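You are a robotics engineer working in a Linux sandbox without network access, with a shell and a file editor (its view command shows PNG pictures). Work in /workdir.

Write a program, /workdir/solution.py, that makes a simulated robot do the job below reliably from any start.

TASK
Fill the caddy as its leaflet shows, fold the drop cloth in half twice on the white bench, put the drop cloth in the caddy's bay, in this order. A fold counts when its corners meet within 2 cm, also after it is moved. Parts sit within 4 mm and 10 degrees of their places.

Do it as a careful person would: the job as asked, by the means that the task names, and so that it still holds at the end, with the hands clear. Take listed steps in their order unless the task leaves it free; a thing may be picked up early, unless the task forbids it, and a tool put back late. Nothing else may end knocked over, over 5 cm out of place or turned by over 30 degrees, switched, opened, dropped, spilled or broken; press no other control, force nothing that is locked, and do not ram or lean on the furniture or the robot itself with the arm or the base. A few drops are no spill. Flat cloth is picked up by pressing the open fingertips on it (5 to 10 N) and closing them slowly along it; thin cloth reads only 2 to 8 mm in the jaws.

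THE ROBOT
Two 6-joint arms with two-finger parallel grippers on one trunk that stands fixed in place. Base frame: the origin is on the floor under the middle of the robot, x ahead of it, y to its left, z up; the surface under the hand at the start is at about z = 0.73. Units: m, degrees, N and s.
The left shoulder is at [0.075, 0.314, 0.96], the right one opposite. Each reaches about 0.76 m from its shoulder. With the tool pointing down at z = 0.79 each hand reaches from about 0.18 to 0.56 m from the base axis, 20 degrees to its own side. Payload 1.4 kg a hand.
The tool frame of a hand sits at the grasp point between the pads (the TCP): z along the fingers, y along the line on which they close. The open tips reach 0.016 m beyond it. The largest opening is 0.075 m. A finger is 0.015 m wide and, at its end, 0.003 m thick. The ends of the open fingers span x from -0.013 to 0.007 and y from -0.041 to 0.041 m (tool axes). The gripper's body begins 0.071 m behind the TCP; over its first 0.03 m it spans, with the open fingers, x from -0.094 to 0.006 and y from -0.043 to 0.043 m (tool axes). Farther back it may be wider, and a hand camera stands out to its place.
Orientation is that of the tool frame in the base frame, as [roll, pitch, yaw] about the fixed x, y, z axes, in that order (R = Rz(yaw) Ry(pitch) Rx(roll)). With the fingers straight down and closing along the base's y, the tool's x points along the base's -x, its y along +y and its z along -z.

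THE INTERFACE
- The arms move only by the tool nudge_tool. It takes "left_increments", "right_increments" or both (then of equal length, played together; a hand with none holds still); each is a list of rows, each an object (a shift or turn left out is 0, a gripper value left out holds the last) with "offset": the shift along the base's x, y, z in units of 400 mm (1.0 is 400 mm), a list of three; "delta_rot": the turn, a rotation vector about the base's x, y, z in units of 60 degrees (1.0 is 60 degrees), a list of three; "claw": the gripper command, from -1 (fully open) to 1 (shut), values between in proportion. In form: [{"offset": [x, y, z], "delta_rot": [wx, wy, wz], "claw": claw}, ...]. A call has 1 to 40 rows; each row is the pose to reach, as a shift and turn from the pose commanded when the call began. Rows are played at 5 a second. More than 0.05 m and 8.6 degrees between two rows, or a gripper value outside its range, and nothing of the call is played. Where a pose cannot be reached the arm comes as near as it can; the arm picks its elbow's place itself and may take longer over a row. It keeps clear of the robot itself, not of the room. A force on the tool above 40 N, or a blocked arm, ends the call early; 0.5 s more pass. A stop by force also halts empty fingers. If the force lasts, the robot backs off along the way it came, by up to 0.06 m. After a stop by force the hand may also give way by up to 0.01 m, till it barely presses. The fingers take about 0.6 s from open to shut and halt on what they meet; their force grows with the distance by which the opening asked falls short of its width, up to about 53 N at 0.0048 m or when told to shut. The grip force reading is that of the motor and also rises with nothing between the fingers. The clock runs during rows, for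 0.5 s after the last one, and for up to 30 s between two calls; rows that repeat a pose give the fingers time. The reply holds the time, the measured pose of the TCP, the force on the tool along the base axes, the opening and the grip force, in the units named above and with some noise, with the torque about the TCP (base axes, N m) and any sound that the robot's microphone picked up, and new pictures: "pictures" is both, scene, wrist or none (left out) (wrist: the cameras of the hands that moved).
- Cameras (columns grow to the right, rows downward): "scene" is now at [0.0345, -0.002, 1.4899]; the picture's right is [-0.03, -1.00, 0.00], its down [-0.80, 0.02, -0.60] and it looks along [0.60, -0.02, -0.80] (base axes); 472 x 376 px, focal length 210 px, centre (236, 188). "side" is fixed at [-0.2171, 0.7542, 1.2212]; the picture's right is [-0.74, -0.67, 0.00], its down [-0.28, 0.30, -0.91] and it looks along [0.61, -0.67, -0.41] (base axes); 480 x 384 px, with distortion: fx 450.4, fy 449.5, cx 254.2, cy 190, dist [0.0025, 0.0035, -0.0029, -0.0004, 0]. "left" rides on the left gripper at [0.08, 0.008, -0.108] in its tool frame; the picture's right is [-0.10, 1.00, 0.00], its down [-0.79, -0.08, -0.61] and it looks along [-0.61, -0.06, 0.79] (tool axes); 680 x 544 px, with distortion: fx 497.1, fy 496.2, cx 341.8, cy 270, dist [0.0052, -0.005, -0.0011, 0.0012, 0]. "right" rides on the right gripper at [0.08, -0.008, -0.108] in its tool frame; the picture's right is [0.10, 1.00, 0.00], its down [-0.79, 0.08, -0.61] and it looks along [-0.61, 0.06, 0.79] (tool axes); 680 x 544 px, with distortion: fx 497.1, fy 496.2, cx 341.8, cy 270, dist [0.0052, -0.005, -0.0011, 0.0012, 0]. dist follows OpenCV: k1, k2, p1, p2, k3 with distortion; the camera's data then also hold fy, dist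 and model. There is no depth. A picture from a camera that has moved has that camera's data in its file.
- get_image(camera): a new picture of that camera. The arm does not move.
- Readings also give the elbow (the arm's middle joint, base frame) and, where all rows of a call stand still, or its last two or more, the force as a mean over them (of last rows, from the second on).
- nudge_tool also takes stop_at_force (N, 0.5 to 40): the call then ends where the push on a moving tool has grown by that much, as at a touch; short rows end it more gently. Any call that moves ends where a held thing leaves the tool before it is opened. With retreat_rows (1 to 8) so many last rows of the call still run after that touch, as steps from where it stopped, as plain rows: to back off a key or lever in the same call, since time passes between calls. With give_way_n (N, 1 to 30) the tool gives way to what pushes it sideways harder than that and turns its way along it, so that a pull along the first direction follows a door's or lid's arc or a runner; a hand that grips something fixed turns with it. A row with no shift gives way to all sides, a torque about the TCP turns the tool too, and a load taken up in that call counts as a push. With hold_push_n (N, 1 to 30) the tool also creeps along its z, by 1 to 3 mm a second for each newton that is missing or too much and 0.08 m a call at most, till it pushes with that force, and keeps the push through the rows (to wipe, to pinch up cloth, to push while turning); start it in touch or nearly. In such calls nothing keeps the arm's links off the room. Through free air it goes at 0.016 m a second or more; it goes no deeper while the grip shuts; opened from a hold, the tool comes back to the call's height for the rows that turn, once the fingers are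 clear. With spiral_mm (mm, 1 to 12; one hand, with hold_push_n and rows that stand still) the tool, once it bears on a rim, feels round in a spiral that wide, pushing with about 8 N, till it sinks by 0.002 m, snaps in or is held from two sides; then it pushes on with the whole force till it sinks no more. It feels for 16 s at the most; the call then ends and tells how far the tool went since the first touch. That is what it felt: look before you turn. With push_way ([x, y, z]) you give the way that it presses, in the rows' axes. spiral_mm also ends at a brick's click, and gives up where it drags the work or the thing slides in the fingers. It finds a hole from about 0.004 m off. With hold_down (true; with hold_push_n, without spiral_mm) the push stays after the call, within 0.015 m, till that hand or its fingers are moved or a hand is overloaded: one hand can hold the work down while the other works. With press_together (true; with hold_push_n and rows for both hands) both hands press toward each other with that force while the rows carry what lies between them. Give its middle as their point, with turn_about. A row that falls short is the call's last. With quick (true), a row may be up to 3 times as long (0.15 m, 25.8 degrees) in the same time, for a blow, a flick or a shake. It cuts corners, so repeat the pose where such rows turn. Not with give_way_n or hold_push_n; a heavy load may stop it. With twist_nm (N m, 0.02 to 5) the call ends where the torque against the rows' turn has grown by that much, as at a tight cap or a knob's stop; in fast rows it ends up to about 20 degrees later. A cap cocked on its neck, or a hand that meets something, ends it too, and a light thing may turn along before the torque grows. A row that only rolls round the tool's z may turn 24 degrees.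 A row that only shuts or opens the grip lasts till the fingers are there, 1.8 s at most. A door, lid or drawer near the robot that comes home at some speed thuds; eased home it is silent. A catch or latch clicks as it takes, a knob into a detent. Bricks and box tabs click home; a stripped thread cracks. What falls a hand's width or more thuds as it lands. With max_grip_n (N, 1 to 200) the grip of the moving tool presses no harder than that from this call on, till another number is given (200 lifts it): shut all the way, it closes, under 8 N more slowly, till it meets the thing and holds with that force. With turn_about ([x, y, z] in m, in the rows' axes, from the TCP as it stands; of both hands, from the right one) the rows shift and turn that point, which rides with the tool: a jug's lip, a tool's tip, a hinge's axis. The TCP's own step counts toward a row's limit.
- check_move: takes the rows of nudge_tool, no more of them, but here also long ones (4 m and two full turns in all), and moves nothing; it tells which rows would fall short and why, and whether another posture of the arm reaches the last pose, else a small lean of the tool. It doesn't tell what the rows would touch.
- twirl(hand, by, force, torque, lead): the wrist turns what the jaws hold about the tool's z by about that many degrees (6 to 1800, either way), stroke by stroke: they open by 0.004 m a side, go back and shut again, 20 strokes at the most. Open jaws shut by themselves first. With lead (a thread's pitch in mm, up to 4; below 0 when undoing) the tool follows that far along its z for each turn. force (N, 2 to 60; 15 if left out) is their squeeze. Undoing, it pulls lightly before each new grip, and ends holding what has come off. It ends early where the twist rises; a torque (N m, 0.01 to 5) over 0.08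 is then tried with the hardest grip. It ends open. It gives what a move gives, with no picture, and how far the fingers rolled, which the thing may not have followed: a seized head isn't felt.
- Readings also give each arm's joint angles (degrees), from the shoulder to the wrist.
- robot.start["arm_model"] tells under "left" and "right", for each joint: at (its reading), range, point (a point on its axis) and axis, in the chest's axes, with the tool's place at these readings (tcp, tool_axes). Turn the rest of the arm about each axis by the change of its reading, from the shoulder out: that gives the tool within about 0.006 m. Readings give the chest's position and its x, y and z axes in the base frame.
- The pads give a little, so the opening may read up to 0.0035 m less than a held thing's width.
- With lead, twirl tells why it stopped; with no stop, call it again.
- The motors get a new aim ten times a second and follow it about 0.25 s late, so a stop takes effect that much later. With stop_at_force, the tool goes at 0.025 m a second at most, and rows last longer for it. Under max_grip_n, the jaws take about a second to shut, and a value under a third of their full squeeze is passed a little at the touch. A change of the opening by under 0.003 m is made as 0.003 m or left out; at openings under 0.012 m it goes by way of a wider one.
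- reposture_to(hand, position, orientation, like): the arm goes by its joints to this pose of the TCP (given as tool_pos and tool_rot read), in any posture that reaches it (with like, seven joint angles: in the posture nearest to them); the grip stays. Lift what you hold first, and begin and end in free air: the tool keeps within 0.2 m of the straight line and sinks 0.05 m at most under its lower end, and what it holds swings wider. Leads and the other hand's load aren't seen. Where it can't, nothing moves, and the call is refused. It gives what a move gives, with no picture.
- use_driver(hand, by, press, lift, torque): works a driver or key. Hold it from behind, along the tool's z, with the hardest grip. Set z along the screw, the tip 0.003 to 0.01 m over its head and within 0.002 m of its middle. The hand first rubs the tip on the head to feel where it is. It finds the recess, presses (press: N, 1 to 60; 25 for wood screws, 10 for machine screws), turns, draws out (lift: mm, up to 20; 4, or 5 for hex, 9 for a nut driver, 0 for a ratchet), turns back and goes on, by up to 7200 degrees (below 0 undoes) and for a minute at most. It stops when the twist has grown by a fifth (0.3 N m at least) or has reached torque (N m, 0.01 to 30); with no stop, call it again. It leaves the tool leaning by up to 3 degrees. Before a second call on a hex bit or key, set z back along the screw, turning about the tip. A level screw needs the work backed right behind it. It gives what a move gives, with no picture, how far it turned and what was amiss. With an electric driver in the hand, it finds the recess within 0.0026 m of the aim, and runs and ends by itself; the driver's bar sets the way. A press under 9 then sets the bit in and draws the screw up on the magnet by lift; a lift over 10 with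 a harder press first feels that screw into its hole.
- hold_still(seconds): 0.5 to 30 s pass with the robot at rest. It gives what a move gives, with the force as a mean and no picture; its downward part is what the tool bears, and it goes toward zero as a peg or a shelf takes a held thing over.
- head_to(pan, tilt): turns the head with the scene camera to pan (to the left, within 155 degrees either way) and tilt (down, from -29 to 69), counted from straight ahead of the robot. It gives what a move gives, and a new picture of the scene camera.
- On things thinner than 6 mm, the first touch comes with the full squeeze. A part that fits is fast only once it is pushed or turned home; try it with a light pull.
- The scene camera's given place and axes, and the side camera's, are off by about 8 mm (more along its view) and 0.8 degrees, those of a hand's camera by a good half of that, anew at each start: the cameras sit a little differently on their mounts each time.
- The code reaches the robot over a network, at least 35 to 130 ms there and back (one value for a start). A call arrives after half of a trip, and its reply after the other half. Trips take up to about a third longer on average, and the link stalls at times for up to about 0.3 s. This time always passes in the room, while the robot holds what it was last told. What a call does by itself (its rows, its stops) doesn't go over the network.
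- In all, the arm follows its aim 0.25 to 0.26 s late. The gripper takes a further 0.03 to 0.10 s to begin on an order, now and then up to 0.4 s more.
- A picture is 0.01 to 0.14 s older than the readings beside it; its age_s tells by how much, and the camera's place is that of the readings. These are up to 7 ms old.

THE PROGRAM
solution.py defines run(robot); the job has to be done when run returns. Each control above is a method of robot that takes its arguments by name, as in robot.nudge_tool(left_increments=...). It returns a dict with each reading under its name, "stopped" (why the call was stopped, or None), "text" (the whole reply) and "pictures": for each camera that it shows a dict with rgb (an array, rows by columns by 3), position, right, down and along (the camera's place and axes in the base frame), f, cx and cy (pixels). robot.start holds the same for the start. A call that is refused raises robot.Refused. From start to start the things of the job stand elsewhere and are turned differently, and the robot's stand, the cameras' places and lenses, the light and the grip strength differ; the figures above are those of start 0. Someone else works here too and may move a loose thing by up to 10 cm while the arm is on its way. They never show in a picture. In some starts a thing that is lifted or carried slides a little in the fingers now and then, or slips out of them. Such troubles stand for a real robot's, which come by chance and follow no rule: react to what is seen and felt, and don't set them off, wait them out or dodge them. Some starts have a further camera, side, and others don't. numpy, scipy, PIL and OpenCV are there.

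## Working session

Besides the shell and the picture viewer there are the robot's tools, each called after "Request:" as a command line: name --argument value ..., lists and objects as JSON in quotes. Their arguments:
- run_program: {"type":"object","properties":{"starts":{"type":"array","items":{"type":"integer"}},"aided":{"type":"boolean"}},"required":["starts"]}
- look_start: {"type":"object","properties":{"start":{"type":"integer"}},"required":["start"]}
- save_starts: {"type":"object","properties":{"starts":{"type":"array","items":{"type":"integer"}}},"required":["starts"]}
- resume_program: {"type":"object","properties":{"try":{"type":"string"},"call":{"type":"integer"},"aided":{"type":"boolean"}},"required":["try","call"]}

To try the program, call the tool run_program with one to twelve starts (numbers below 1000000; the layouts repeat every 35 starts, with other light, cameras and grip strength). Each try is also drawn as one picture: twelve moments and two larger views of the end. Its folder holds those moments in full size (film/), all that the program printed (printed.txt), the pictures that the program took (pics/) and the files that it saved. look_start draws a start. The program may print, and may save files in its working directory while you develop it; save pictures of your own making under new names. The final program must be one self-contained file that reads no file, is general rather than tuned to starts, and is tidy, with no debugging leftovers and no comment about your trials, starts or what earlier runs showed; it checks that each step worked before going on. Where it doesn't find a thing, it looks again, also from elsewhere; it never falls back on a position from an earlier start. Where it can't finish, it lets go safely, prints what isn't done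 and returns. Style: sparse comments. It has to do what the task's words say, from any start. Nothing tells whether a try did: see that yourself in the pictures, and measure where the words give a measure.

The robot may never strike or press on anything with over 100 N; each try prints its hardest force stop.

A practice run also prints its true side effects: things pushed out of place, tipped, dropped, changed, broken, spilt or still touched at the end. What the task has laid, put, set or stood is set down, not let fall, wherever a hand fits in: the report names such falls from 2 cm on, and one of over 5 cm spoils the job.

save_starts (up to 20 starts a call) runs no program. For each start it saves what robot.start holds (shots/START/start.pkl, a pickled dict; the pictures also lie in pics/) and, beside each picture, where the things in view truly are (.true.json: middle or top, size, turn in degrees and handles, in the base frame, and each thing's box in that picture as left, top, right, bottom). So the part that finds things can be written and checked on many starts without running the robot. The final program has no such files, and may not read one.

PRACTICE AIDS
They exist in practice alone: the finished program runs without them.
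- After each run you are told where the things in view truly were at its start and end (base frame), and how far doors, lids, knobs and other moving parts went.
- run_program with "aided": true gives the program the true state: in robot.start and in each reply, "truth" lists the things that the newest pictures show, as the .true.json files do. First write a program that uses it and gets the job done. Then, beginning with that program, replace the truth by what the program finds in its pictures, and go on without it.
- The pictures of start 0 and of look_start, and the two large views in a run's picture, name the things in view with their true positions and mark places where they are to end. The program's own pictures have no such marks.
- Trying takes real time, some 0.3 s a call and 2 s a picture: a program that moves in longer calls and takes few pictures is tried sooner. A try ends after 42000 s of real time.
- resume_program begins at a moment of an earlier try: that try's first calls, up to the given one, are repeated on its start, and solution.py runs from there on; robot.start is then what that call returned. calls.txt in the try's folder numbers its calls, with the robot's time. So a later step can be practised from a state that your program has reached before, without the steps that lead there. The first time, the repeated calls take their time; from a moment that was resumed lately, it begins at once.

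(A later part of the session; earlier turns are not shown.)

```bash
cd /workdir; cat dev/x8.py | tail -45; echo -----; cat src/a_base.py src/b_arm.py
```

```text
    C = np.array([max(CX, sh.place[0] - .075), np.clip(0, low + .18, high - .18), BENCH]); m = w.mirror = -1 if C[1] > 0 else 1; way = level(m * radians(THETA)); spin = m * radians(THETA) - sh.place[2]
    pinch(w, [Nip(a, sh.world([0, a.side * (hy - .016), .001]), bearing(-a.side * ey), size, 15) for a in w.arms]); show(w, 'pinched')
    drape(w, w.arms, hx - .012, C + way * .085, way, spin)
    c = show(w, 'FOLD1', ('side', 'scene')); log('   FOLD1 errors', size, [np.round([(p - q) @ way, (p - q) @ np.cross(UP, way), p[2] - q[2]], 3) for p, q in ((c[0], c[3]), (c[1], c[2]))], 'centre off', ((c.mean(0) + .1 * way - C) @ np.c_[way, np.cross(UP, way)]).round(3))
    if isinstance(w.robot, Fake): c = np.array([C - .1 * way + s * hy * np.cross(UP, way) for s in (1, -1, -1, 1)]) + .003 * UP
    if max(norm(c[0] - c[3]), norm(c[1] - c[2])) > .045: raise Trouble('fold 1 too bad')
    for target in (-.08, .06):
        w.travel({a: w.viewpoint(a, C + target * way * a.side * m + a.side * .1 * np.cross(UP, way), .33, 0, 10, lowest=.88) if a.side * m * target < 0 else w.parking(a) for a in w.arms}, pictures='both'); show(w, 'look1', ())
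    return c
def fold2(w, c, size, inside, force, stretch, away):
    side = unit((c[3] - c[2]) * [1, 1, 0]); way = np.cross(side, UP); mid = at_height((c[2] + c[3]) / 2, BENCH + .001); strip = (c[0] + c[1] - c[2] - c[3]) @ way / 2
    at_crest, at_open = (w.left, w.right) if way[1] > 0 else (w.right, w.left); m = w.mirror; w.park(*w.arms)
    pinch(w, [Nip(at_crest, mid + (.178 + strip / 2) * way + .002 * UP, bearing(-way), .05, 25), Nip(at_open, mid + (max(strip, 0) + inside) * way, bearing(way), size, 25)], force); show(w, 'pinched')
    low, high = room(w); C = np.array([max(.39, w.world.sheet.place[0] - .09), max(-.03, low + .14), BENCH]); way2 = level(m * radians(-10)) * away
    drape(w, [at_crest, at_open], .137, C + way2 * .06, way2, m * radians(80) - bearing(way), stretch=stretch, lead=.045, vary=True)
    c = show(w, 'FOLD2', ('side', 'scene')); inward = level(m * radians(80)); log('   FOLD2 spread %.3f' % max(norm(p - q) for p in c for q in c), ((c - c.mean(0)) @ np.c_[way2, inward, UP] * 1000).round().tolist(), 'off', ((c.mean(0) - C) @ np.c_[way2, inward]).round(3))
    if isinstance(w.robot, Fake): c = np.array([C - .073 * way2 - .1 * inward] * 4)
    w.travel({w.left: w.viewpoint(w.left, c.mean(0) + .03 * way2 + .04 * inward, .3, 0, 10, lowest=.86), w.right: w.parking(w.right)}, pictures='both'); show(w, 'look2', ()); w.park(w.left)
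    return c, way2, inward
def carry(w, c, along, inward, outside, inside, force):
    if max(norm(p - q) for p in c for q in c) > .05: raise Trouble('fold 2 too bad')
    a = w.right; corner = at_height(c.mean(0), BENCH + .002); cad = w.world.caddy; u = unit(.16 * along + .18 * inward)
    w.travel({a: w.viewpoint(a, corner + .03 * along + .04 * inward, .28, 0, 0, lowest=.84)}, pictures='wrist'); show(w, 'packet')
    bay = cad.world([0, .055, 0]); best = []; hang = .245 - (inside if outside > 0 else inside - .012)
    for way in np.outer([1, -1], cad.frame[1][:, 1]):
        for s in (1, -1):
            h0, h1 = bearing(-u) + s * pi / 2, bearing(way) + s * pi / 2; r0, r1 = bearing(corner - a.base), bearing(bay - a.base)
            best.append((max(abs(wrap(h0 - r0)), abs(wrap(h1 - r1))) + 5 * max(0, norm((bay + .08 * way - a.base)[:2]) - .55), way, r0 + wrap(h0 - r0), r1 + wrap(h1 - r1)))
    _, way, h0, h1 = min(best, key=lambda b: b[0]); size = inside + outside
    n = Nip(a, corner + inside * u, h0, size, 0, u * size / 2, 2) if outside > 0 else Nip(a, corner + (inside - size / 2) * u, h0, size, 0)
    pinch(w, [n], force); show(w, 'pinched')
    w.move({a: a.line([(a.pose()[0] + .05 * UP, a.pose()[1])])}, .4, pictures='wrist'); show(w, 'lifted')
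    drape(w, [a], hang, bay + way * (hang - .03) / 2, way, h1 - h0, 15, floor=BENCH + .008, high=BENCH + hang + .06, lead=.025, drag=0)
    c = show(w, 'BAY', ('side', 'scene')); log('   BAY spread %.3f' % max(norm(p - q) for p in c for q in c), outside, inside, cad.local(c).round(3).tolist())
    w.travel({a: w.viewpoint(a, bay, .3, 0, 0, lowest=.88)}, pictures='wrist'); show(w, 'end')
PLANS = {1: (.05, (.05, .012, 7, 0, 1), (.016, .045, 9)), 2: (.044, (.04, .012, 7, 0, -1), (-.015, .06, 12)),
         3: (.05, (.04, .010, 14, 0, 1), (.016, .035, 9)), 5: (.044, (.05, .012, 14, 0, -1), (-.02, .07, 18)),
         6: (.05, (.034, .012, 10, 0, -1), (.016, .055, 9)), 7: (.044, (.044, .018, 7, .004, 1), (-.012, .052, 12)),
         9: (.05, (.044, .012, 10, .004, 1), (.016, .045, 14)), 12: (.04, (.05, .02, 10, 0, 1), (-.015, .07, 8)),
         13: (.05, (.04, .015, 7, .004, 1), (.016, .04, 9)), 16: (.04, (.06, .012, 7, 0, 1), (-.02, .06, 20))}
def run(robot):
    w = setup(robot); t0 = time.time(); w.robot.head_to(pan=0, tilt=60); P = PLANS[START]
    try: carry(w, *fold2(w, fold1(w, P[0]), *P[1]), *P[2])
    except Exception: log(traceback.format_exc()); print('ERR')
    log('real %.0f' % (time.time() - t0))
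-----
"""Fill the paint caddy, fold the drop cloth twice and lay it in the caddy's bay."""
from contextlib import contextmanager, suppress
from copy import copy
from functools import cache, reduce
from itertools import chain
from typing import NamedTuple

import cv2
import numpy as np
from numpy import cos, pi, radians, sin
from numpy.linalg import norm
from scipy import ndimage
from scipy.optimize import least_squares
from scipy.spatial.transform import Rotation

BENCH = 0.73
EAST, NORTH, UP = np.eye(3)
OPEN = 0.075


class Trouble(Exception):
    """A step could not be done."""


class Blocked(Trouble):
    """The arm did not get where it was sent."""


class Dropped(Exception):
    """What the hand held is gone."""


# ---------------------------------------------------------------- geometry

def turn(vector):
    return Rotation.from_rotvec(vector).as_matrix()


def turn_of(matrix):
    return Rotation.from_matrix(matrix).as_rotvec()


def about(axis, angle):
    angle = np.asarray(angle)[..., None, None]
    cross = np.cross(np.eye(3), axis)
    return np.eye(3) + sin(angle) * cross + (1 - cos(angle)) * (cross @ cross)


def unit(v):
    return v / np.maximum(norm(v, axis=-1, keepdims=True), 1e-12)


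def level(angle):
    """Horizontal unit vectors."""
    return np.stack([cos(angle), sin(angle), np.zeros_like(angle)], -1)


def bearing(v):
    return np.arctan2(v[..., 1], v[..., 0])


def wrap(angle):
    return (angle + pi) % (2 * pi) - pi


def at_height(point, z):
    return np.array([point[0], point[1], z])


def frame_along(axis, side):
    x = unit(np.cross(side, axis))
    return np.c_[x, np.cross(axis, x), axis]


def hand_frame(heading, pitch):
    """Fingers down, then leaning forward by pitch towards heading."""
    return about(UP, heading) @ about(NORTH, pi - pitch)


# -------------------------------------------------------------- kinematics

SHOULDER, UPPER_ARM, FOREARM, WRIST = np.array([[0.02, 0, 0.96], [0, 0, 0.264], [0.245, 0, 0.06], [0.074, 0, 0]])
TOOL_OFFSET = np.array([0.044, 0, 0.1663])
TOOL_AT_ZERO = about(NORTH, pi / 2)
JOINT_LOW = radians([-140, -88, -72, -88, -88, -118])
JOINT_HIGH = radians([140, 118, 85, 88, 88, 118])


def forward(base, q):
    """TCP, tool axes, and a point and an axis for each joint; for one or many postures."""
    q = np.moveaxis(q, -1, 0)
    swing = about(UP, q[0])
    upper, fore, wrist = (swing @ about(NORTH, angle) for angle in np.cumsum(q[1:4], 0))
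    R = wrist @ about(UP, q[4]) @ about(EAST, q[5]) @ TOOL_AT_ZERO
    zero = np.zeros_like(R[..., 0])
    points = base + np.cumsum([zero, swing @ SHOULDER, upper @ UPPER_ARM, fore @ FOREARM, wrist @ WRIST, zero], 0)
    axes = np.array([swing[..., 2], swing[..., 1], swing[..., 1], swing[..., 1], wrist[..., 2], R[..., 2]])
    return points[5] + R @ TOOL_OFFSET, R, points, axes


def inverse(base, p, R):
    """Joint angles for one or many tool poses; the elbow bends past its limit where the arm is too short."""
    centre = p - R @ TOOL_OFFSET - base
    swing = bearing(centre)
    M = about(UP, -swing) @ R @ TOOL_AT_ZERO.T
    dip = np.arctan2(-M[..., 2, 0], M[..., 0, 0])
    r = np.hypot(centre[..., 0], centre[..., 1]) - SHOULDER[0] - WRIST[0] * cos(dip)
    z = centre[..., 2] - SHOULDER[2] + WRIST[0] * sin(dip)
    upper, fore = norm(UPPER_ARM), norm(FOREARM)
    stretch = (r * r + z * z - upper ** 2 - fore ** 2) / (2 * upper * fore)
    bend = np.arccos(np.clip(stretch, -1, 1)) - np.sqrt(np.maximum(stretch - 1, 0))
    lift = np.arctan2(r, z) - np.arctan2(fore * sin(bend), upper + fore * cos(bend))
    elbow = bend - np.arctan2(FOREARM[0], FOREARM[2])
    return np.stack([swing, lift, elbow, dip - lift - elbow, np.arcsin(np.clip(M[..., 1, 0], -1, 1)),
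                     np.arctan2(-M[..., 1, 2], M[..., 1, 1])], -1)


def margins(q):
    return np.minimum(q - JOINT_LOW, JOINT_HIGH - q)


class Arm:
    """One arm: its calibration, and commands that lead each joint by its friction lag."""

    def __init__(self, name, start):
        self.name = name
        self.side = 1 if name == 'left' else -1
        self.base = np.array([0.06, 0.3 * self.side, 0])
        self.offsets, self.shift, self.tilt = np.zeros(6), np.zeros(3), np.zeros(3)
        self.read(start)
        self.aim = self.q.copy()
        self.opening = OPEN
        self.lag = np.stack([np.zeros(6), radians([0.25, 1.1, 0.8, 0.6, 0.7, 0.7])], 1)
        self.lag_cov = np.tile(np.diag(radians([0.3, 0.25]) ** 2), (6, 1, 1))
        camera = start['pictures'][name]
        p, R = forward(self.base, self.q)[:2]
        self.eye = R.T @ (camera['position'] - p), R.T @ camera_axes(camera)
        self.attempt, self.failures, self.shyness = None, [], 0

    @contextmanager
    def wary(self):
        """If the step fails, keep away from the pose that was attempted, and from the trunk if the arm was stopped."""
        try:
            yield
        except Trouble as trouble:
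            log('TROUBLE', trouble)  #D
            self.failures.append(self.attempt)
            self.shyness += 0.005 * isinstance(trouble, Blocked)

    def take_heart(self):
        self.failures, self.shyness = [], 0

    def read(self, reply):
        R = Rotation.from_euler('xyz', reply[self.name + '_tool_rot'], degrees=True).as_matrix()
        self.q = inverse(self.base, np.array(reply[self.name + '_tool_pos']), R)
        self.width = reply[self.name + '_width']
        self.force = np.array(reply[self.name + '_contact_force'])

    @property
    def mount(self):
        """The shift and turn by which the whole arm is off."""
        pivot, R = self.base + 0.96 * UP, turn(self.tilt + [0.002 * self.side, -0.015, 0])
        return pivot - R @ pivot + self.shift, R

    def chain(self, q=None):
        """Like forward, but as the arm truly stands."""
        origin, M = self.mount
        p, R, points, axes = forward(self.base, (self.q if q is None else q) + self.offsets)
        return p @ M.T + origin, M @ R, points @ M.T + origin, axes @ M.T

    def pose(self, q=None):
        return self.chain(q)[:2]

    def joints(self, p, R):
        origin, M = self.mount
        return inverse(self.base, (p - origin) @ M, M.T @ R) - self.offsets

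    def slack(self, p, R):
        """How far the joints stay from their limits, in radians; negative out of reach."""
        return margins(self.joints(p, R)).min(-1)

    def jacobian(self, point):
        """How a point that rides with the tool moves with each joint."""
        _, _, origins, axes = self.chain()
        return np.cross(axes, point - origins).T

    def raised(self, p, R, z):
        """The pose lifted to at least that height, and drawn in as far as the reach demands."""
        if z <= p[2]:
            return p, R
        points = at_height(p, z) - np.outer(np.arange(0, 0.15, 0.005), level(bearing(p - self.base)))
        return points[np.argmax(self.slack(points, R) > 0.03)], R

    def line(self, poses, start=None):
        """Joint path along straight lines through the poses."""
        q = self.q if start is None else start
        path, (p0, R0) = [q[None]], self.pose(q)
        for p, R in poses:
            w = turn_of(R @ R0.T)
            t = np.linspace(0, 1, 2 + int(max(norm(p - p0) / 0.01, norm(w) / 0.04)))[1:, None]
            path.append(self.joints(p0 + t * (p - p0), turn(t * w) @ R0))
            p0, R0 = p, R
        return self.checked(np.vstack(path))

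    def arc(self, pose, start=None):
        """Joint path that turns all joints evenly."""
        q, goal = self.q if start is None else start, self.joints(*pose)
        return self.checked(np.linspace(q, goal, 2 + int(np.abs(goal - q).max() / 0.03)))

    def checked(self, path):
        if (margins(path[1:]) + [0, 0, 0.2, 0, 0, 0]).min() < -0.07:
            raise Trouble(f'the {self.name} hand cannot reach')
        return path

    def effort(self, path):
        """Progress along a joint path, in rows at full speed."""
        p, R = forward(self.base, path)[:2]
        shifts, turns = norm(np.diff(p, axis=0), axis=1), norm(turn_of(R[1:] @ R[:-1].mT), axis=1)
        return np.r_[0, np.cumsum(np.maximum(shifts / 0.04, turns / 0.125) + 1e-6)]

    def lead(self, path):
        """Commands that drag the joints along the path."""
        middle, half = self.lag.T
        aims, aim, q = [], self.aim, self.q
        for goal in path:
            moving = np.abs(goal - q) > 0.08 * half + radians(0.02)
            aim = np.where(moving, goal + middle + half * np.sign(goal - q), aim)
            q = np.where(moving, goal, q)
            aims.append(np.clip(aim, JOINT_LOW, JOINT_HIGH))
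        return aims

    def learn(self, before, aims):
        """Update each joint's dead band from the lag that is left after a free move."""
        middle, half = self.lag.T
        q, way = before, np.zeros(6)
        for aim in aims:
            dragged = np.clip(q, aim - middle - half, aim - middle + half)
            way = np.where(np.abs(dragged - q) > 1e-4, np.sign(dragged - q), way)
            q = dragged
        for j in np.flatnonzero(way):
            h = np.array([1, way[j]])
            travel = min(np.abs(self.q - before).max(), 0.5)
            cov = self.lag_cov[j] + np.diag(radians([0.3, 0.15]) ** 2) * (travel + 0.02)
            gain = cov @ h / (h @ cov @ h + radians(0.15) ** 2)
            self.lag[j] += gain * (self.aim[j] - self.q[j] - h @ self.lag[j])
            self.lag_cov[j] = cov - np.outer(gain, h @ cov)
        self.lag[:, 1] = np.clip(self.lag[:, 1], radians(0.1), radians(2))
        self.lag[:, 0] = np.clip(self.lag[:, 0], *(self.aim - self.q + np.outer([-1.2, 1.2], self.lag[:, 1])))

    def forget_aim(self):
        """The robot has reset its command to about where the arm is."""
        self.aim = self.q.copy()
        self.lag[:, 0] = 0
        self.lag_cov[:] = np.diag(radians([0.6, 0.1]) ** 2)


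def camera_axes(picture):
    u, _, vt = np.linalg.svd(np.c_[picture['right'], picture['down'], picture['along']])
    return u @ vt


class Body:
    """Plays joint paths on the robot."""

    def __init__(self, robot):
        self.robot = robot
        self.left, self.right = self.arms = Arm('left', robot.start), Arm('right', robot.start)
        self.reply = robot.start

    def call(self, control, **arguments):
        self.reply = getattr(self.robot, control)(**arguments)
        for arm in self.arms:
            arm.read(self.reply)
        return self.reply

    def send(self, aims, openings=None, **options):
        """One call through the commanded joint angles; steps that are too long are split."""
        poses = {arm: [forward(arm.base, q)[:2] for q in [arm.aim, *aims[arm]]] for arm in aims}
        count = len(next(iter(aims.values())))
        widths = {arm: np.r_[arm.opening, np.broadcast_to((openings or {}).get(arm, arm.opening), count)] for arm in aims}
        rows = {arm: [] for arm in aims}
        for i in range(count):
            steps = {arm: (way[i + 1][0] - way[i][0], turn_of(way[i + 1][1] @ way[i][1].T)) for arm, way in poses.items()}
            parts = 1 + int(max(max(norm(d) / 0.049, norm(w) / 0.147) for d, w in steps.values()))
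            for arm, (d, w) in steps.items():
                p, R = poses[arm][i]
                rows[arm] += [(p + t * d, turn(t * w) @ R, widths[arm][i + 1]) for t in np.arange(1, parts + 1) / parts]
        origin = {arm: poses[arm][0] for arm in aims}
        total = len(next(iter(rows.values())))
        for first in range(0, total, 40):
            arguments = dict(options)
            if first + 40 < total:
                arguments.pop('pictures', None)
            for arm in aims:
                p0, R0 = origin[arm]
                arguments[arm.name + '_increments'] = [
                    {'offset': ((p - p0) / 0.4).tolist(), 'delta_rot': (turn_of(R @ R0.T) * 3 / pi).tolist(),
                     'claw': float(np.clip(1 - 2 * width / OPEN, -1, 1))} for p, R, width in rows[arm][first:first + 40]]
                origin[arm] = rows[arm][first:first + 40][-1][:2]
            reply = self.call('nudge_tool', **arguments)
            short = [arm for arm in aims if reply['stopped'] or f'{arm.name} hand out of reach' in reply['text']]
            for arm in aims:
                arm.aim, arm.opening = aims[arm][-1], widths[arm][-1]
            for arm in short:
                arm.forget_aim()
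            if short:
                return False
        return True

    def move(self, paths, speed=1.0, openings=None, free=True, rest=0, **options):
        """Run joint paths together, easing in and out. False if the robot stopped short."""
        efforts = {arm: arm.effort(path) for arm, path in paths.items()}
        length = max(effort[-1] for effort in efforts.values()) / speed
        pace = [1.0]
        while sum(pace) < length:
            i = np.arange(len(pace) + 1)
            pace = np.minimum(1, np.minimum(0.5 * (i + 1), 0.25 * 2.0 ** i[::-1]))
        t = np.r_[np.cumsum(pace) / sum(pace), np.ones(rest)]
        before = {arm: arm.q for arm in paths}
        aims = {arm: arm.lead(np.stack([np.interp(t * efforts[arm][-1], efforts[arm], joint) for joint in path.T], 1))
                for arm, path in paths.items()}
        done = self.send(aims, openings, **options)
        if done and free:
            for arm in paths:
                arm.learn(before[arm], aims[arm])
        return done

    def reach(self, goals, within=0.002, tries=3, speed=0.5, **options):
        """Straight to the goal poses, then correct what is left."""
        for _ in range(tries):
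            if not self.move({arm: arm.line([pose]) for arm, pose in goals.items()}, speed, **options):
                return False
            goals = {arm: (p, R) for arm, (p, R) in goals.items()
                     if norm(arm.pose()[0] - p) > within or norm(turn_of(arm.pose()[1] @ R.T)) > 10 * within}
            if not goals:
                break
        return True

    def inch(self, arm, *steps, free=True, **options):
        """Turn a few joints by these steps in turn, while their friction holds the others."""
        middle, half = arm.lag.T
        before, q, aims = arm.q, arm.q, []
        for step in steps:
            rows = 2 + int(np.abs(step).max() / 0.015)
            aims += list(q + middle + half * np.sign(step) + np.outer(np.arange(1, rows + 1) / rows, step))
            q = q + step
        done = self.send({arm: aims + aims[-1:]}, **options)
        if done and free:
            arm.learn(before, aims)
        return done

    def ease(self, *arms):
        """Stop pushing, without moving."""
        return self.send({arm: [arm.q + arm.lag[:, 0]] * 2 for arm in arms})

    def grip(self, openings, rows=1, **options):
        """Change the openings evenly over some rows while the arms stand still."""
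        ramps = {arm: np.linspace(min(arm.opening, arm.width) if width < arm.width else arm.width, width, rows + 1)[1:]
                 for arm, width in openings.items()}
        return self.send({arm: [arm.aim] * rows for arm in openings}, ramps, **options)
```

```bash
cd /workdir; cat src/e_world.py src/f_hands.py; cat dev/rec.py; cat dev/dc.sh dev/dryc.py
```

```text
# ----------------------------------------------------------- room to move

DEPTH = 0.018


class Part:
    """A paint pot (named by its colour) or a brush (numbered), maybe sunk in a hole."""

    def __init__(self, name, foot, axis=UP, sunk=0):
        self.name, self.foot, self.axis = name, np.array(foot, float), np.array(axis, float)
        self.is_pot, self.sunk = name in PAINTS, sunk
        self.radius, self.length = (0.015, 0.044) if self.is_pot else (0.007, 0.098)

    def __str__(self):
        return f'the {self.name} pot' if self.is_pot else f'brush {self.name + 1}'

    @property
    def upright(self):
        return self.axis[2] > 0.8

    @property
    def middle(self):
        return self.along(self.length / 2)

    def along(self, distance):
        return self.foot + np.multiply.outer(distance, self.axis)

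    def moved(self, p, R):
        return Part(self.name, R @ self.foot + p, R @ self.axis, self.sunk)

    def seen_from(self, p, R):
        return Part(self.name, (self.foot - p) @ R, self.axis @ R, self.sunk)

    def reversed(self):
        return Part(self.name, self.along(self.length), -self.axis)

    def levelled(self):
        """Exactly standing or lying, if it nearly is."""
        axis = unit(self.axis * ([0, 0, 1] if abs(self.axis[2]) > 0.99 else [1, 1, 0] if abs(self.axis[2]) < 0.1 else 1))
        return Part(self.name, self.middle - axis * self.length / 2, axis, self.sunk)

    def distance(self, points):
        return cylinder_distance(points - self.middle, self.axis, self.radius, self.length)

    def spheres(self):
        centres = self.along(np.linspace(self.radius, self.length - self.radius, int(self.length / self.radius)))
        return np.c_[centres, np.full(len(centres), 1.1 * self.radius)]


def outside(*excesses):
    return np.sqrt(sum(np.maximum(e, 0) ** 2 for e in excesses)) + np.minimum(reduce(np.maximum, excesses), 0)


def box_distance(points, low, high):
    return outside(*(np.maximum(a - x, x - b) for x, a, b in zip(np.moveaxis(points, -1, 0), low, high)))


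def cylinder_distance(offsets, axis, radius, length):
    axial = offsets @ axis
    radial = np.sqrt(np.abs(np.einsum('...i,...i', offsets, offsets) - axial ** 2))
    return outside(radial - radius, np.abs(axial) - length / 2)


@cache
def hand_spheres(width):
    """The hand as spheres (x, y, z, radius) in the tool frame."""
    spheres = [(80, 0, -108, 24), (45, 0, -125, 14), (-44, 0, -120, 34), (-44, 0, -165, 42)]
    spheres += [(x, y, -86, 17) for x in (-79, -55, -31, -8) for y in (-42, -14, 14, 42)]
    for z, front, thick in ((15, -5, 3), (8, -10, 4.5), (0, -17, 5.5), (-8, -24, 7), (-17, -32, 9), (-28, -42, 14),
                            (-40, -53, 19), (-52, -66, 24), (-64, -82, 24)):
        pad = [(x, 0) for x in np.linspace(front, 6.5, 2 + int(-front / 11))]
        back = [(6.5, thick), (front / 2, 0.7 * thick), (front, 0.3 * thick)]
        spheres += [(x, side * (500 * width + y), z, 0.5) for x, y in pad + back for side in (1, -1)]
    return np.array(spheres) / 1000


def placed(spheres, p, R):
    return spheres[:, :3] @ R.mT + p[..., None, :]


class World:
    """What is known about the bench."""

    def __init__(self, caddy, board, sheet, arms=()):
        self.arms = arms
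        self.caddy, self.board, self.sheet = self.landmarks = caddy, board, sheet
        self.parts = {i: self.brush_at_home(i) for i in range(3)}
        self.done = set()

    def brush_at_home(self, i):
        return Part(i, self.board.world([0.052 * (i - 1), 0.105, Board.TOP]), sunk=DEPTH)

    def seat(self, name):
        """The part as it is to sit in the caddy."""
        return Part(name, self.caddy.world([*Caddy.HOLES[name][:2], Caddy.FLOOR]), sunk=DEPTH)

    def regions(self, points):
        """Which points lie over the bench, the cloth, the board and the caddy."""
        sheet, board, caddy = (mark.local(points)[..., :2] for mark in (self.sheet, self.board, self.caddy))
        bench = (np.abs(points[..., 0] - self.sheet.place[0]) < 0.27) & (np.abs(points[..., 1] + 0.1) < 0.7)
        return bench, *((np.abs(at) < half).all(-1) for at, half in ((sheet, Sheet.HALF), (board, (0.075, 0.145)), (caddy, (0.105, 0.188))))

    def floor(self, points):
        bench, sheet, board, caddy = self.regions(points)
        block = caddy & (self.caddy.local(points)[..., 1] < -0.078)
        return BENCH + np.select([block, caddy, board, sheet, bench], [Caddy.TOP, Caddy.FLOOR, Board.TOP, 0.001, 0], np.nan)

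    def albedo(self, points):
        """The colour of the ground as a multiple of the bench's."""
        bench, sheet, board, caddy = (region[..., None] for region in self.regions(points))
        bench = bench & (points[..., 1:2] < self.board.place[1] + 0.15)
        return np.select([caddy, board, sheet, bench], np.array(
            [(0.8, 0.69, 0.53), (0.77, 0.63, 0.44), (1.22, 1.19, 1.11), (1, 1, 1)]), np.nan)

    def distance(self, points, skip=()):
        """From points to the nearest thing other than the bench top; exact up to some centimetres."""
        def near(centre, radius):
            return box_distance(centre, low, high) < radius + 0.07

        flat = points.reshape(-1, 3).T.copy()
        low, high = flat.min(1, initial=9), flat.max(1, initial=-9)
        sheet = self.sheet.local(points)
        gaps = [np.maximum(0.82 * (Sheet.HALF[0] + 0.02 + 0.7 * sheet[..., 2] - sheet[..., 0]), np.abs(sheet[..., 1] + 0.03) - 0.27)]
        if near(self.caddy.frame[0], 0.215):
            at = self.caddy.local(points)
            gaps += [np.maximum(box_distance(at, (-0.105, -0.078, -1), (0.105, 0.188, Caddy.RIM)),
                                -box_distance(at, (-0.1, -0.073, Caddy.FLOOR), (0.1, 0.183, 1))),
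                     box_distance(at, (-0.105, -0.188, -1), (0.105, -0.078, Caddy.TOP))]
        if near(self.board.frame[0], 0.165):
            at = self.board.local(points)
            gaps += [box_distance(at, (-0.075, -0.145, -1), (0.075, 0.145, Board.TOP)),
                     box_distance(at, (-0.067, 0.09, -1), (0.067, 0.12, 0.03))]
        gaps += [part.distance(points) for name, part in self.parts.items() if name not in skip and near(part.middle, 0.03)]
        return reduce(np.minimum, gaps)

    def clearance(self, spheres, p, R, skip=()):
        points = placed(spheres, p, R)
        return (np.minimum(self.distance(points, skip), points[..., 2] - BENCH + 0.004) - spheres[:, 3]).min(-1)


def arm_spheres(posture, width):
    """Centres and radii of spheres that cover an arm, for one or many postures."""
    p, R, (_, shoulder, elbow, knuckle, wrist, _), axes = posture
    knob = elbow + 0.06 * unit(np.cross(knuckle - elbow, axes[2]))
    links = [(a + t * (b - a), r) for a, b, r in ((shoulder, elbow, 0.04), (knob, knuckle, 0.035)) for t in (0.2, 0.4, 0.6, 0.8)]
    links += [(elbow, 0.055), (knob, 0.048), (knuckle, 0.045), (wrist, 0.04), (wrist + 0.06 * axes[4], 0.038)]
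    hand = hand_spheres(width)
    hand = hand[(hand[:, 3] > 0.01) | (np.arange(len(hand)) % 7 == 0)]
    centres = np.concatenate([np.stack([centre for centre, _ in links], -2), placed(hand, p, R)], -2)
    return centres, np.r_[[r for _, r in links], hand[:, 3]]


def arms_gap(postures, width):
    """Room between the arms: the lesser of the true one and the one that the robot reckons with."""
    gaps = []
    for true in (0, 1):
        (a, ra), (b, rb) = (arm_spheres(arm.chain(q) if true else forward(arm.base, q), width) for arm, q in postures.items())
        squares = (a * a).sum(-1)[..., None] + (b * b).sum(-1)[..., None, :] - 2 * a @ b.mT
        gaps.append((np.sqrt(np.abs(squares)) - ra[:, None] - rb).min((-1, -2)))
    return np.minimum(*gaps)


def trunk_clearance(arm, spheres, p, R):
    """Distance to the robot's own trunk: the lesser of the true one and the one that the robot reckons with."""
    points = np.array([placed(spheres, p, R) + 0.004 * EAST, placed(spheres, *forward(arm.base, arm.joints(p, R))[:2])])
    plate = box_distance(points, (-1, -0.405, 0.79), (0.167, 0.405, 0.86))
    shoulder = cylinder_distance(points - arm.base - 1.05 * UP, UP, 0.09, 0.4)
    return (np.minimum(plate, shoulder) - spheres[:, 3]).min((0, -1)) - arm.shyness


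class Worker(Body):
    """Moves about the bench and looks at it."""

    def __init__(self, robot):
        super().__init__(robot)
        self.world = None

    def picture(self, arm):
        """What the arm's camera shows now."""
        pictures = self.reply.get('pictures') or {}
        if arm.name not in pictures:
            pictures = self.robot.get_image(camera=arm.name)['pictures']
        return View(pictures[arm.name], arm).hide_gripper()

    def parking(self, arm):
        out = radians(72) * arm.side
        return at_height(arm.base + 0.33 * level(out), 0.98), hand_frame(out, 0.1)

    def route(self, arm, pose, load=None, start=None):
        """The lowest joint path to the pose that keeps clear of everything."""
        spheres = hand_spheres(max(arm.opening, arm.width))
        spheres = spheres if load is None else np.vstack([spheres, load.spheres()])
        skip = () if load is None else (load.name,)
        start = arm.q if start is None else start
        ends = arm.pose(start), pose
        best = -1, None
        for z in np.arange(min(ends[0][0][2], pose[0][2]), 1.02, 0.025):
            over = [arm.raised(p, R, z) for p, R in ends]
            try:
                rise = arm.line(over[:1], start)
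                across = arm.arc(over[1], rise[-1])
                path = np.vstack([rise, across, arm.line([pose], across[-1])])
            except Trouble:
                continue
            p, R = arm.pose(path)
            wanted = np.minimum(0.02, 0.25 * np.minimum(norm(p - p[0], axis=1), norm(p - p[-1], axis=1)))
            margins = self.world.clearance(spheres, p, R, skip) - wanted, 4 * (trunk_clearance(arm, spheres, p, R) - 0.4 * wanted)
            margin = min(m.min() - min(0, m[0], m[-1]) for m in margins)
            best = max(best, (margin, path), key=lambda option: option[0])
            if margin >= -0.001:
                break
        if best[0] < -0.015:
            raise Trouble(f'no free way for the {arm.name} hand')
        return best[1]

    def travel(self, goals, load=None, speed=1.0, **options):
        paths = {arm: self.route(arm, pose, load) for arm, pose in goals.items()}
        for idle in set(self.arms) - set(goals):
            if arms_gap({**paths, idle: idle.q}, OPEN).min() < 0.06:
                self.move({idle: self.route(idle, self.parking(idle))})
        self.move(paths, speed, **options)
        for arm, (p, _) in goals.items():
            if norm(arm.pose()[0] - p) > 0.03:
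                raise Blocked(f'the {arm.name} hand was stopped on its way')

    def park(self, *arms):
        away = {arm: self.parking(arm) for arm in arms if norm(arm.pose()[0] - self.parking(arm)[0]) > 0.05}
        if away:
            self.travel(away)

    def viewpoint(self, arm, target, distance, swing, pitch, lowest=0.9, row=130):
        """The usable pose nearest to one that shows target in that row, swing degrees off the arm's direction."""
        swings, pitches, distances = (a.ravel() for a in np.meshgrid(
            np.arange(-60, 61, 15), np.arange(-25, 46, 10), np.arange(-0.09, 0.16, 0.03)))
        R = hand_frame(bearing(target - arm.base) + radians(swing + swings), radians(pitches))
        ray = R @ arm.eye[1] @ unit(np.array([0, (row - 270) / 497, 1]))
        p = target - ray * (distance + distances)[:, None] - R @ arm.eye[0]
        cost = np.abs(swings) / 30 + np.abs(pitches - pitch) / 20 + np.abs(distances) / 0.05
        cost += 100 * ((arm.slack(p, R) < 0.08) | (p[:, 2] < lowest) | (trunk_clearance(arm, hand_spheres(OPEN), p, R) < 0.02))
        cost += 100 * (self.world.clearance(hand_spheres(OPEN), p, R) < 0.03) + 100 * (np.abs(bearing(p - arm.base)) > 1.6)
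        best = cost.argmin()
        return (p[best], R[best]) if cost[best] < 100 else None

    def overview(self):
        """Rough places of caddy, board and cloth from the head camera."""
        self.move({arm: arm.arc(self.parking(arm)) for arm in self.arms}, openings={arm: OPEN for arm in self.arms})
        for pan, tilt in ((0, 56), (-12, 50), (12, 62)):
            view = View(self.call('head_to', pan=pan, tilt=tilt)['pictures']['scene'])
            found = [find_landmark(Caddy([0.47, -0.35, 0]), view, radians(np.arange(0, 360, 6))),
                     find_landmark(Board([0.42, 0.28, 0]), view, radians(np.arange(-180, 0, 6))),
                     find_landmark(Sheet([0.45, 0.05, 0]), view, radians(np.arange(-24, 25, 4)))]
            if min(share for _, share in found) > 0.35:
                return World(*(mark for mark, _ in found), self.arms)
        raise Trouble('caddy, board and cloth were not all found')

    def look_down(self):
        """Pictures of the landmarks from high up and from many sides, with the postures."""
        world = self.world
        holes, board, sheet = world.caddy.world([0, -0.12, 0.02]), world.board.frame[0], world.sheet
        wishes = {self.left: [(board + [-0.06, 0, 0], 0.42, 0, -15), (board + [-0.14, 0.02, 0], 0.36, 10, -25),
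                              (board + [0.03, 0.03, 0], 0.36, 50, -5), (board + [0.17, 0.02, 0], 0.36, 0, -15),
                              (board + [0.13, 0, 0], 0.32, -50, 5), (board + [0.1, -0.03, 0], 0.3, 30, 25),
                              (sheet.world([0.08, 0.05, 0]), 0.34, 0, 25), (sheet.world([-0.13, 0.12, 0]), 0.33, -30, 5)],
                  self.right: [(holes, 0.36, 0, -5), (holes, 0.26, -45, 5), (holes, 0.22, 0, 35), (holes, 0.24, 45, 15),
                               (sheet.world([-0.1, -0.08, 0]), 0.33, 20, 5), (sheet.world([0.1, -0.08, 0]), 0.32, -20, 25),
                               (holes, 0.2, 15, -15), (world.caddy.frame[0], 0.36, -15, 15)]}
        shots = {arm: [] for arm in self.arms}
        for pair in zip(*wishes.values()):
            goals = {arm: self.viewpoint(arm, *wish) or self.parking(arm) for arm, wish in zip(wishes, pair)}
            if goals[self.left][0][1] - goals[self.right][0][1] < 0.25:
                goals[self.right] = self.parking(self.right)
            self.move({arm: arm.arc(pose) for arm, pose in goals.items()}, rest=1, pictures='wrist')
            for arm in goals:
                shots[arm].append((self.reply['pictures'][arm.name], arm.q))
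        return shots

    def look_across(self):
        """Low pictures from where each arm reaches over to the other's side."""
        world, views = self.world, []
        for arm, mark in ((self.right, world.board), (self.left, world.caddy)):
            for x, y, pitch, swing in ((0.3, 0.02, 0.4, 0.4), (0.35, 0.08, 0.6, 0)):
                p = np.array([x, 0.5 * world.sheet.place[1] - 0.02 - y * arm.side, 0.875])
                heading = bearing(p - arm.base)
                heading += np.clip(wrap(bearing(mark.frame[0] - p) - heading), -swing, swing)
                with suppress(Trouble):
                    self.travel({arm: (p, hand_frame(heading, pitch))}, rest=1, pictures='wrist')
                    views.append(self.picture(arm))
        return views

    def refine(self, sightings, views):
        """Adjust all to these sightings, and then to ever closer ones in the views."""
        world = self.world
        for scale in (20, 6, 2):
            adjust(sightings, self.arms, world.landmarks, scale)
        for reach in (5, 3, 2):
            sightings = [s for view in views for s in sight(view, world.landmarks, reach)]
            adjust(sightings, self.arms, world.landmarks, reach / 4)
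        world.parts = {i: world.brush_at_home(i) for i in range(3)}
        return sightings

    def survey(self):
        """Calibrate both arms on the landmarks. Gives the left hand's pictures from above."""
        world, views, sightings = self.world, [], []
        for (arm, shots), mark in zip(self.look_down().items(), (world.board, world.caddy)):
            if not calibrate_eye(arm, [picture for picture, _ in shots]):
                raise Trouble(f'the {arm.name} camera does not show its fingers')
            own = [View(picture, arm, q).hide_gripper() for picture, q in shots]
            if calibrate_arm(arm, own, mark) < 150:
                raise Trouble(f'the {arm.name} camera does not show its landmark')
            sheet = sweep(world.sheet, own, 0.04, 0.004, radians(np.arange(-4, 5)), 4)[0][1]
            sightings += [s for view in own for s in sight(view, [mark])]
            sightings += [(view, world.sheet, *rest) for view in own for _, _, *rest in sight(view, [sheet], 5)]
            views += own
        sightings = self.refine(sightings, views)
        low = [view for view in self.look_across() if lock_on(view, world.landmarks, 35)]
        log('low views', len(low))  #D
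        self.refine(sightings + [s for view in low for s in sight(view, world.landmarks)], views + low)
        return [view for view in views if view.arm is self.left]


# ---- development harness (not part of the final program)
import os, pickle, time, traceback
np.set_printoptions(precision=4, suppress=True, linewidth=170)
START = int(os.getcwd().split('start')[-1]) if 'start' in os.getcwd() else -1
_LOG = None; LIMIT = 1e9
def log(*a):
    global _LOG
    if _LOG is None: _LOG = open('log.txt', 'w') if START >= 0 else __import__('sys').stdout
    print(*a, file=_LOG, flush=True)
class Recorder:
    def __init__(s, robot):
        s._r = robot; s.start = robot.start; s.Refused = robot.Refused; s.n = 0
        s.f = open('calls.pkl', 'wb'); s._dump('start', {}, robot.start); s.truth = {}; s._truth(robot.start)
    def _truth(s, r):
        t = r.get('truth') or []
        if isinstance(t, dict): t = t.get('things', [])
        if t: s.fresh = t
        for x in t: s.truth[x['name']] = x
    def _dump(s, name, k, r):
        r = dict(r)
        if r.get('pictures'): r['pictures'] = {c: {**p, 'rgb': cv2.imencode('.png', np.asarray(p['rgb']), [cv2.IMWRITE_PNG_COMPRESSION, 1])[1]} for c, p in r['pictures'].items()}
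        pickle.dump((name, k, r), s.f); s.f.flush()
    def __getattr__(s, name):
        def call(**k):
            r = getattr(s._r, name)(**k); s.n += 1; s._dump(name, k, r); s._truth(r)
            if r.get('time', 0) > LIMIT: raise TimeoutError
            return r
        return call
def state_of(w):
    return dict(arms=[{k: v for k, v in a.__dict__.items()} for a in w.arms], marks=[m.place for m in (w.world.caddy, w.world.board, w.world.sheet)],
                parts={k: (p.foot, p.axis) for k, p in w.world.parts.items()}, done=w.world.done)
def dump_state(w, name='state'):
    pickle.dump(state_of(w), open(f'{name}.pkl', 'wb')); log('state', name, 'after call', w.robot.n)
def load_state(cls, robot, path):
    d = pickle.load(open(path, 'rb')); w = cls.__new__(cls); w.robot = robot; w.reply = robot.start; w.sightings = []
    w.left, w.right = w.arms = Arm.__new__(Arm), Arm.__new__(Arm)
    for a, s in zip(w.arms, d['arms']): a.__dict__.update({'tilt': np.array([-.002 * s['side'], .015, 0]), 'attempt': None, 'failures': [], 'shyness': 0, **s})
    w.world = World(*(k(p) for k, p in zip((Caddy, Board, Sheet), d['marks'])), w.arms)
    w.world.parts = {k: Part(k, *v) for k, v in d['parts'].items()}; w.world.done = d['done']
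    return w
def corners_now(w, cams=('scene', 'side')):
    for c in cams:
        try: w.robot.get_image(camera=c)
        except Exception: pass
    t = w.robot.truth.get('drop cloth', {}); return np.array(t.get('own_corners', np.zeros((4, 3)))), t.get('top_z'), t.get('lies_open')
def note(w, tag, *arms):
    for a in arms or w.arms:
        p, R = a.pose(); log(w.robot.n, tag, a.name, 'p', p, 'pitch %.1f' % np.degrees(np.arccos(-R[2, 2])), 'F', a.force, 'w %.4f g %.1f' % (a.width, w.reply[a.name + '_grip_force']), 'stop', w.reply['stopped'])
STIFF = np.array([80, 80, 80, 10, 10, 10.])
def push_aim(a, F):
    p, R, o, ax = forward(a.base, a.q + a.offsets); tau = np.cross(ax, p + R[:, 2] * .014 - o) @ F
    return a.q + a.lag[:, 0] + tau / STIFF + a.lag[:, 1] * np.clip(tau / STIFF / a.lag[:, 1], -1, 1)
def fresh_state(cls, robot):
    w = load_state(cls, robot, f'/workdir/states/s{START}.pkl')
    for a in w.arms:
        a.read(robot.start); a.forget_aim(); a.opening = OPEN; a.lag[:, 1] = radians([0.25, 1.1, 0.8, 0.6, 0.7, 0.7])
    if type(robot).__name__ == 'Fake': robot.arms = {a.name: a for a in w.arms}
    return w
#!/bin/bash
# dc.sh driver : dry run of a cloth driver on ten starts
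cd /workdir; export OMP_NUM_THREADS=1
timeout 550 python dev/dryc.py $1 ${A:-1 2 3 5 6} > /tmp/a.txt 2>&1 & timeout 550 python dev/dryc.py $1 ${B:-7 9 12 13 16} > /tmp/b.txt 2>&1; wait
cat /tmp/a.txt /tmp/b.txt | sed 's/K moved.*//' | grep -v "GAPS 0.00[0-3]" | grep -v '^ *File\|^ *[~^]\|^Trace\|^$' | grep -v 'GAPS lay\|GAPS which' | grep -v '>> \(hem\|S \|up\|change\|REL\|hang\|over\|laid\|in bay\|FOLD\|BAY\|lifted\|traced\|HELD\)' | tr -s ' ' | tr '\n' ';' | sed 's/--/\n--/g; s/>> lean got//g'
# dry run of a cloth driver with an ideal robot: dryc.py driver start...
exec(open('/workdir/dev/lib.py').read());exec(open('/workdir/dev/fake.py').read());exec(open('/workdir/dev/rec.py').read())
class Recorder:
    def __new__(c,r):return r
exec(open(f'/workdir/dev/{sys.argv[1]}.py').read())
Arm.learn=lambda *a:None
def log(*a):
    s=' '.join(map(str,a))
    if os.environ.get('V') or any(k in s for k in ('Trac','real','lean got','bay cost')) or ('GAPS' in s and 'GAPS 0.000' not in s):print(s[-900:] if 'Trac' in s else s[:150])
def note(*a):pass
for START in map(int,sys.argv[2:]):
    print('--',START);run(Fake(START))
```

```bash
cd /workdir; grep -h ">> lifted" runs/023_start*/log.txt; grep -h ">> lifted" runs/022_start*/log.txt | head -20; cat dev/fake.py; cat mk.sh; cat dev/sheet.py
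```

```text
   >> lifted (0.035, 0.07, 0.35) L 156 w 0.0 [[5,-15,1],[6,-17,2]]
   >> lifted (0.035, 0.07, 0.35) L 147 w 0.0022 [[6,-11,1],[4,-10,2]]
   >> lifted (0.045, 0.085, 0.45) L 147 w 0.0022 [[-4,5,1],[-8,3,2]]
   >> lifted (0.035, 0.07, 0.35) L 160 w 0.0 [[4,-5,1],[3,-4,2]]
   >> lifted (0.045, 0.085, 0.45) L 146 w 0.002 [[13,-19,1],[9,-18,1]]
   >> lifted (0.045, 0.085, 0.45) L 151 w 0.0025 [[7,-9,1],[5,-12,2]]
   >> lifted (0.035, 0.07, 0.35) L 156 w 0.0021 [[8,-20,1],[5,-21,2]]
   >> lifted (0.045, 0.085, 0.45) L 142 w 0.002 [[3,-14,1],[2,-15,3]]
   >> lifted (0.035, 0.07, 0.35) L 158 w 0.0 [[1,2,1],[-1,-1,2]]
   >> lifted (0.045, 0.085, 0.45) L 148 w 0.0046 [[-1,-1,1],[-2,-4,3]]
   >> lifted (0.035, 0.065, 0.3) inset 45 w 0.0029 [[8,2,22],[-3,-8,2],[-24,3,1],[3,4,13]]
   >> lifted (0.035, 0.085, 0.45) inset 20 w 0.0018 [[8,-11,19],[8,-12,1],[-15,-2,1],[17,2,8]]
   >> lifted (0.06, 0.062, 0.5) inset 20 w 0.0084 [[-21,7,28],[-28,1,15],[-48,22,1],[-22,12,16]]
   >> lifted (0.06, 0.05, 0.3) inset 20 w 0.0046 [[-4,-7,29],[-5,-21,4],[-22,-6,1],[3,-13,18]]
   >> lifted (0.06, 0.05, 0.3) inset 20 w 0.0104 [[-9,8,14],[-25,-1,4],[-55,20,1],[-7,12,15]]
   >> lifted (0.045, 0.05, 0.2) inset 20 w 0.0092 [[-14,12,6],[-28,10,1],[-49,35,1],[-15,15,3]]
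   >> lifted (0.06, 0.05, 0.3) inset 25 w 0.0039 [[-10,0,18],[-14,-13,3],[-37,12,1],[-8,3,17]]
# ideal robot for dry runs of a driver: exec after lib.py
class Fake:
    class Refused(Exception): pass
    def __init__(s, start):
        s.start = shot(start); s.r = {k: v for k, v in s.start.items()}; s.t = 0; s.n = 0
        s.pose = {h: (np.array(s.r[h + '_tool_pos']), Rotation.from_euler('xyz', s.r[h + '_tool_rot'], degrees=True).as_matrix()) for h in ('left', 'right')}
        s.truth = {t['name']: t for t in truth(start)}; s.fresh = truth(start)
    def floor(s, h, p, R):
        a = getattr(s, 'arms', {}).get(h)
        if a is None: return 0
        p, R = a.pose(inverse(a.base, p, R)); return BENCH + .001 - (p + R @ [0, 0, .0145])[2]
    def nudge_tool(s, **k):
        for h in ('left', 'right'):
            rows = k.get(h + '_increments')
            if rows:
                p, R = s.pose[h]; r = rows[-1]; s.pose[h] = p, R = p + .4 * np.array(r['offset']), turn(np.array(r['delta_rot']) * pi / 3) @ R
                s.r[h + '_tool_pos'] = p + UP * max(0, s.floor(h, p, R)); s.r[h + '_tool_rot'] = Rotation.from_matrix(R).as_euler('xyz', degrees=True); s.r[h + '_width'] = max(.003, (1 - r['claw']) / 2 * OPEN); n = len(rows)
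        s.t += n * .2 + .6; s.n += 1
        return {**s.r, 'time': s.t, 'stopped': None, 'text': ''}
    def __getattr__(s, name):
        if name.startswith('_'): raise AttributeError(name)
        return lambda **k: {**s.r, 'time': s.t, 'stopped': None, 'text': ''}
#!/bin/bash
# mk.sh driver : src + dev harness + experiment driver -> solution.py
cat /workdir/src/*.py /workdir/dev/rec.py /workdir/dev/$1.py > /workdir/solution.py && python -m py_compile /workdir/solution.py
# sheet.py run cam calls... -> /tmp/s.png ; cam may be a list like side,left ; crop via env CROP=x0,y0,x1,y1 (side/scene), K scale
exec(open('/workdir/dev/lib.py').read())
run,cams=sys.argv[1],sys.argv[2].split(',');C=calls(run);want=[int(x) for x in sys.argv[3:]]
crop=[int(x) for x in os.environ['CROP'].split(',')] if 'CROP' in os.environ else None
W=int(os.environ.get('W',400));ims=[]
for i in want:
    for j in range(i,len(C)):
        p=C[j][2].get('pictures') or {}
        hit=[c for c in cams if c in p]
        if hit:
            for c in hit:
                im=cv2.imdecode(p[c]['rgb'],1)[...,::-1]
                if crop: im=im[crop[1]:crop[3],crop[0]:crop[2]]
                im=cv2.resize(im,(W,int(W*im.shape[0]/im.shape[1])),interpolation=cv2.INTER_CUBIC if W>im.shape[1] else cv2.INTER_AREA).copy()
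                cv2.putText(im,f'{j} {c}',(4,16),0,.5,(0,0,255),2);ims.append(im)
            break
n=int(os.environ.get('N',4));h=max(i.shape[0] for i in ims)
out=np.zeros((h*((len(ims)+n-1)//n),W*n,3),np.uint8)
for k,im in enumerate(ims): out[h*(k//n):h*(k//n)+im.shape[0],W*(k%n):W*(k%n+1)]=im
cv2.imwrite(os.environ.get('O','/tmp/s.png'),out)
```

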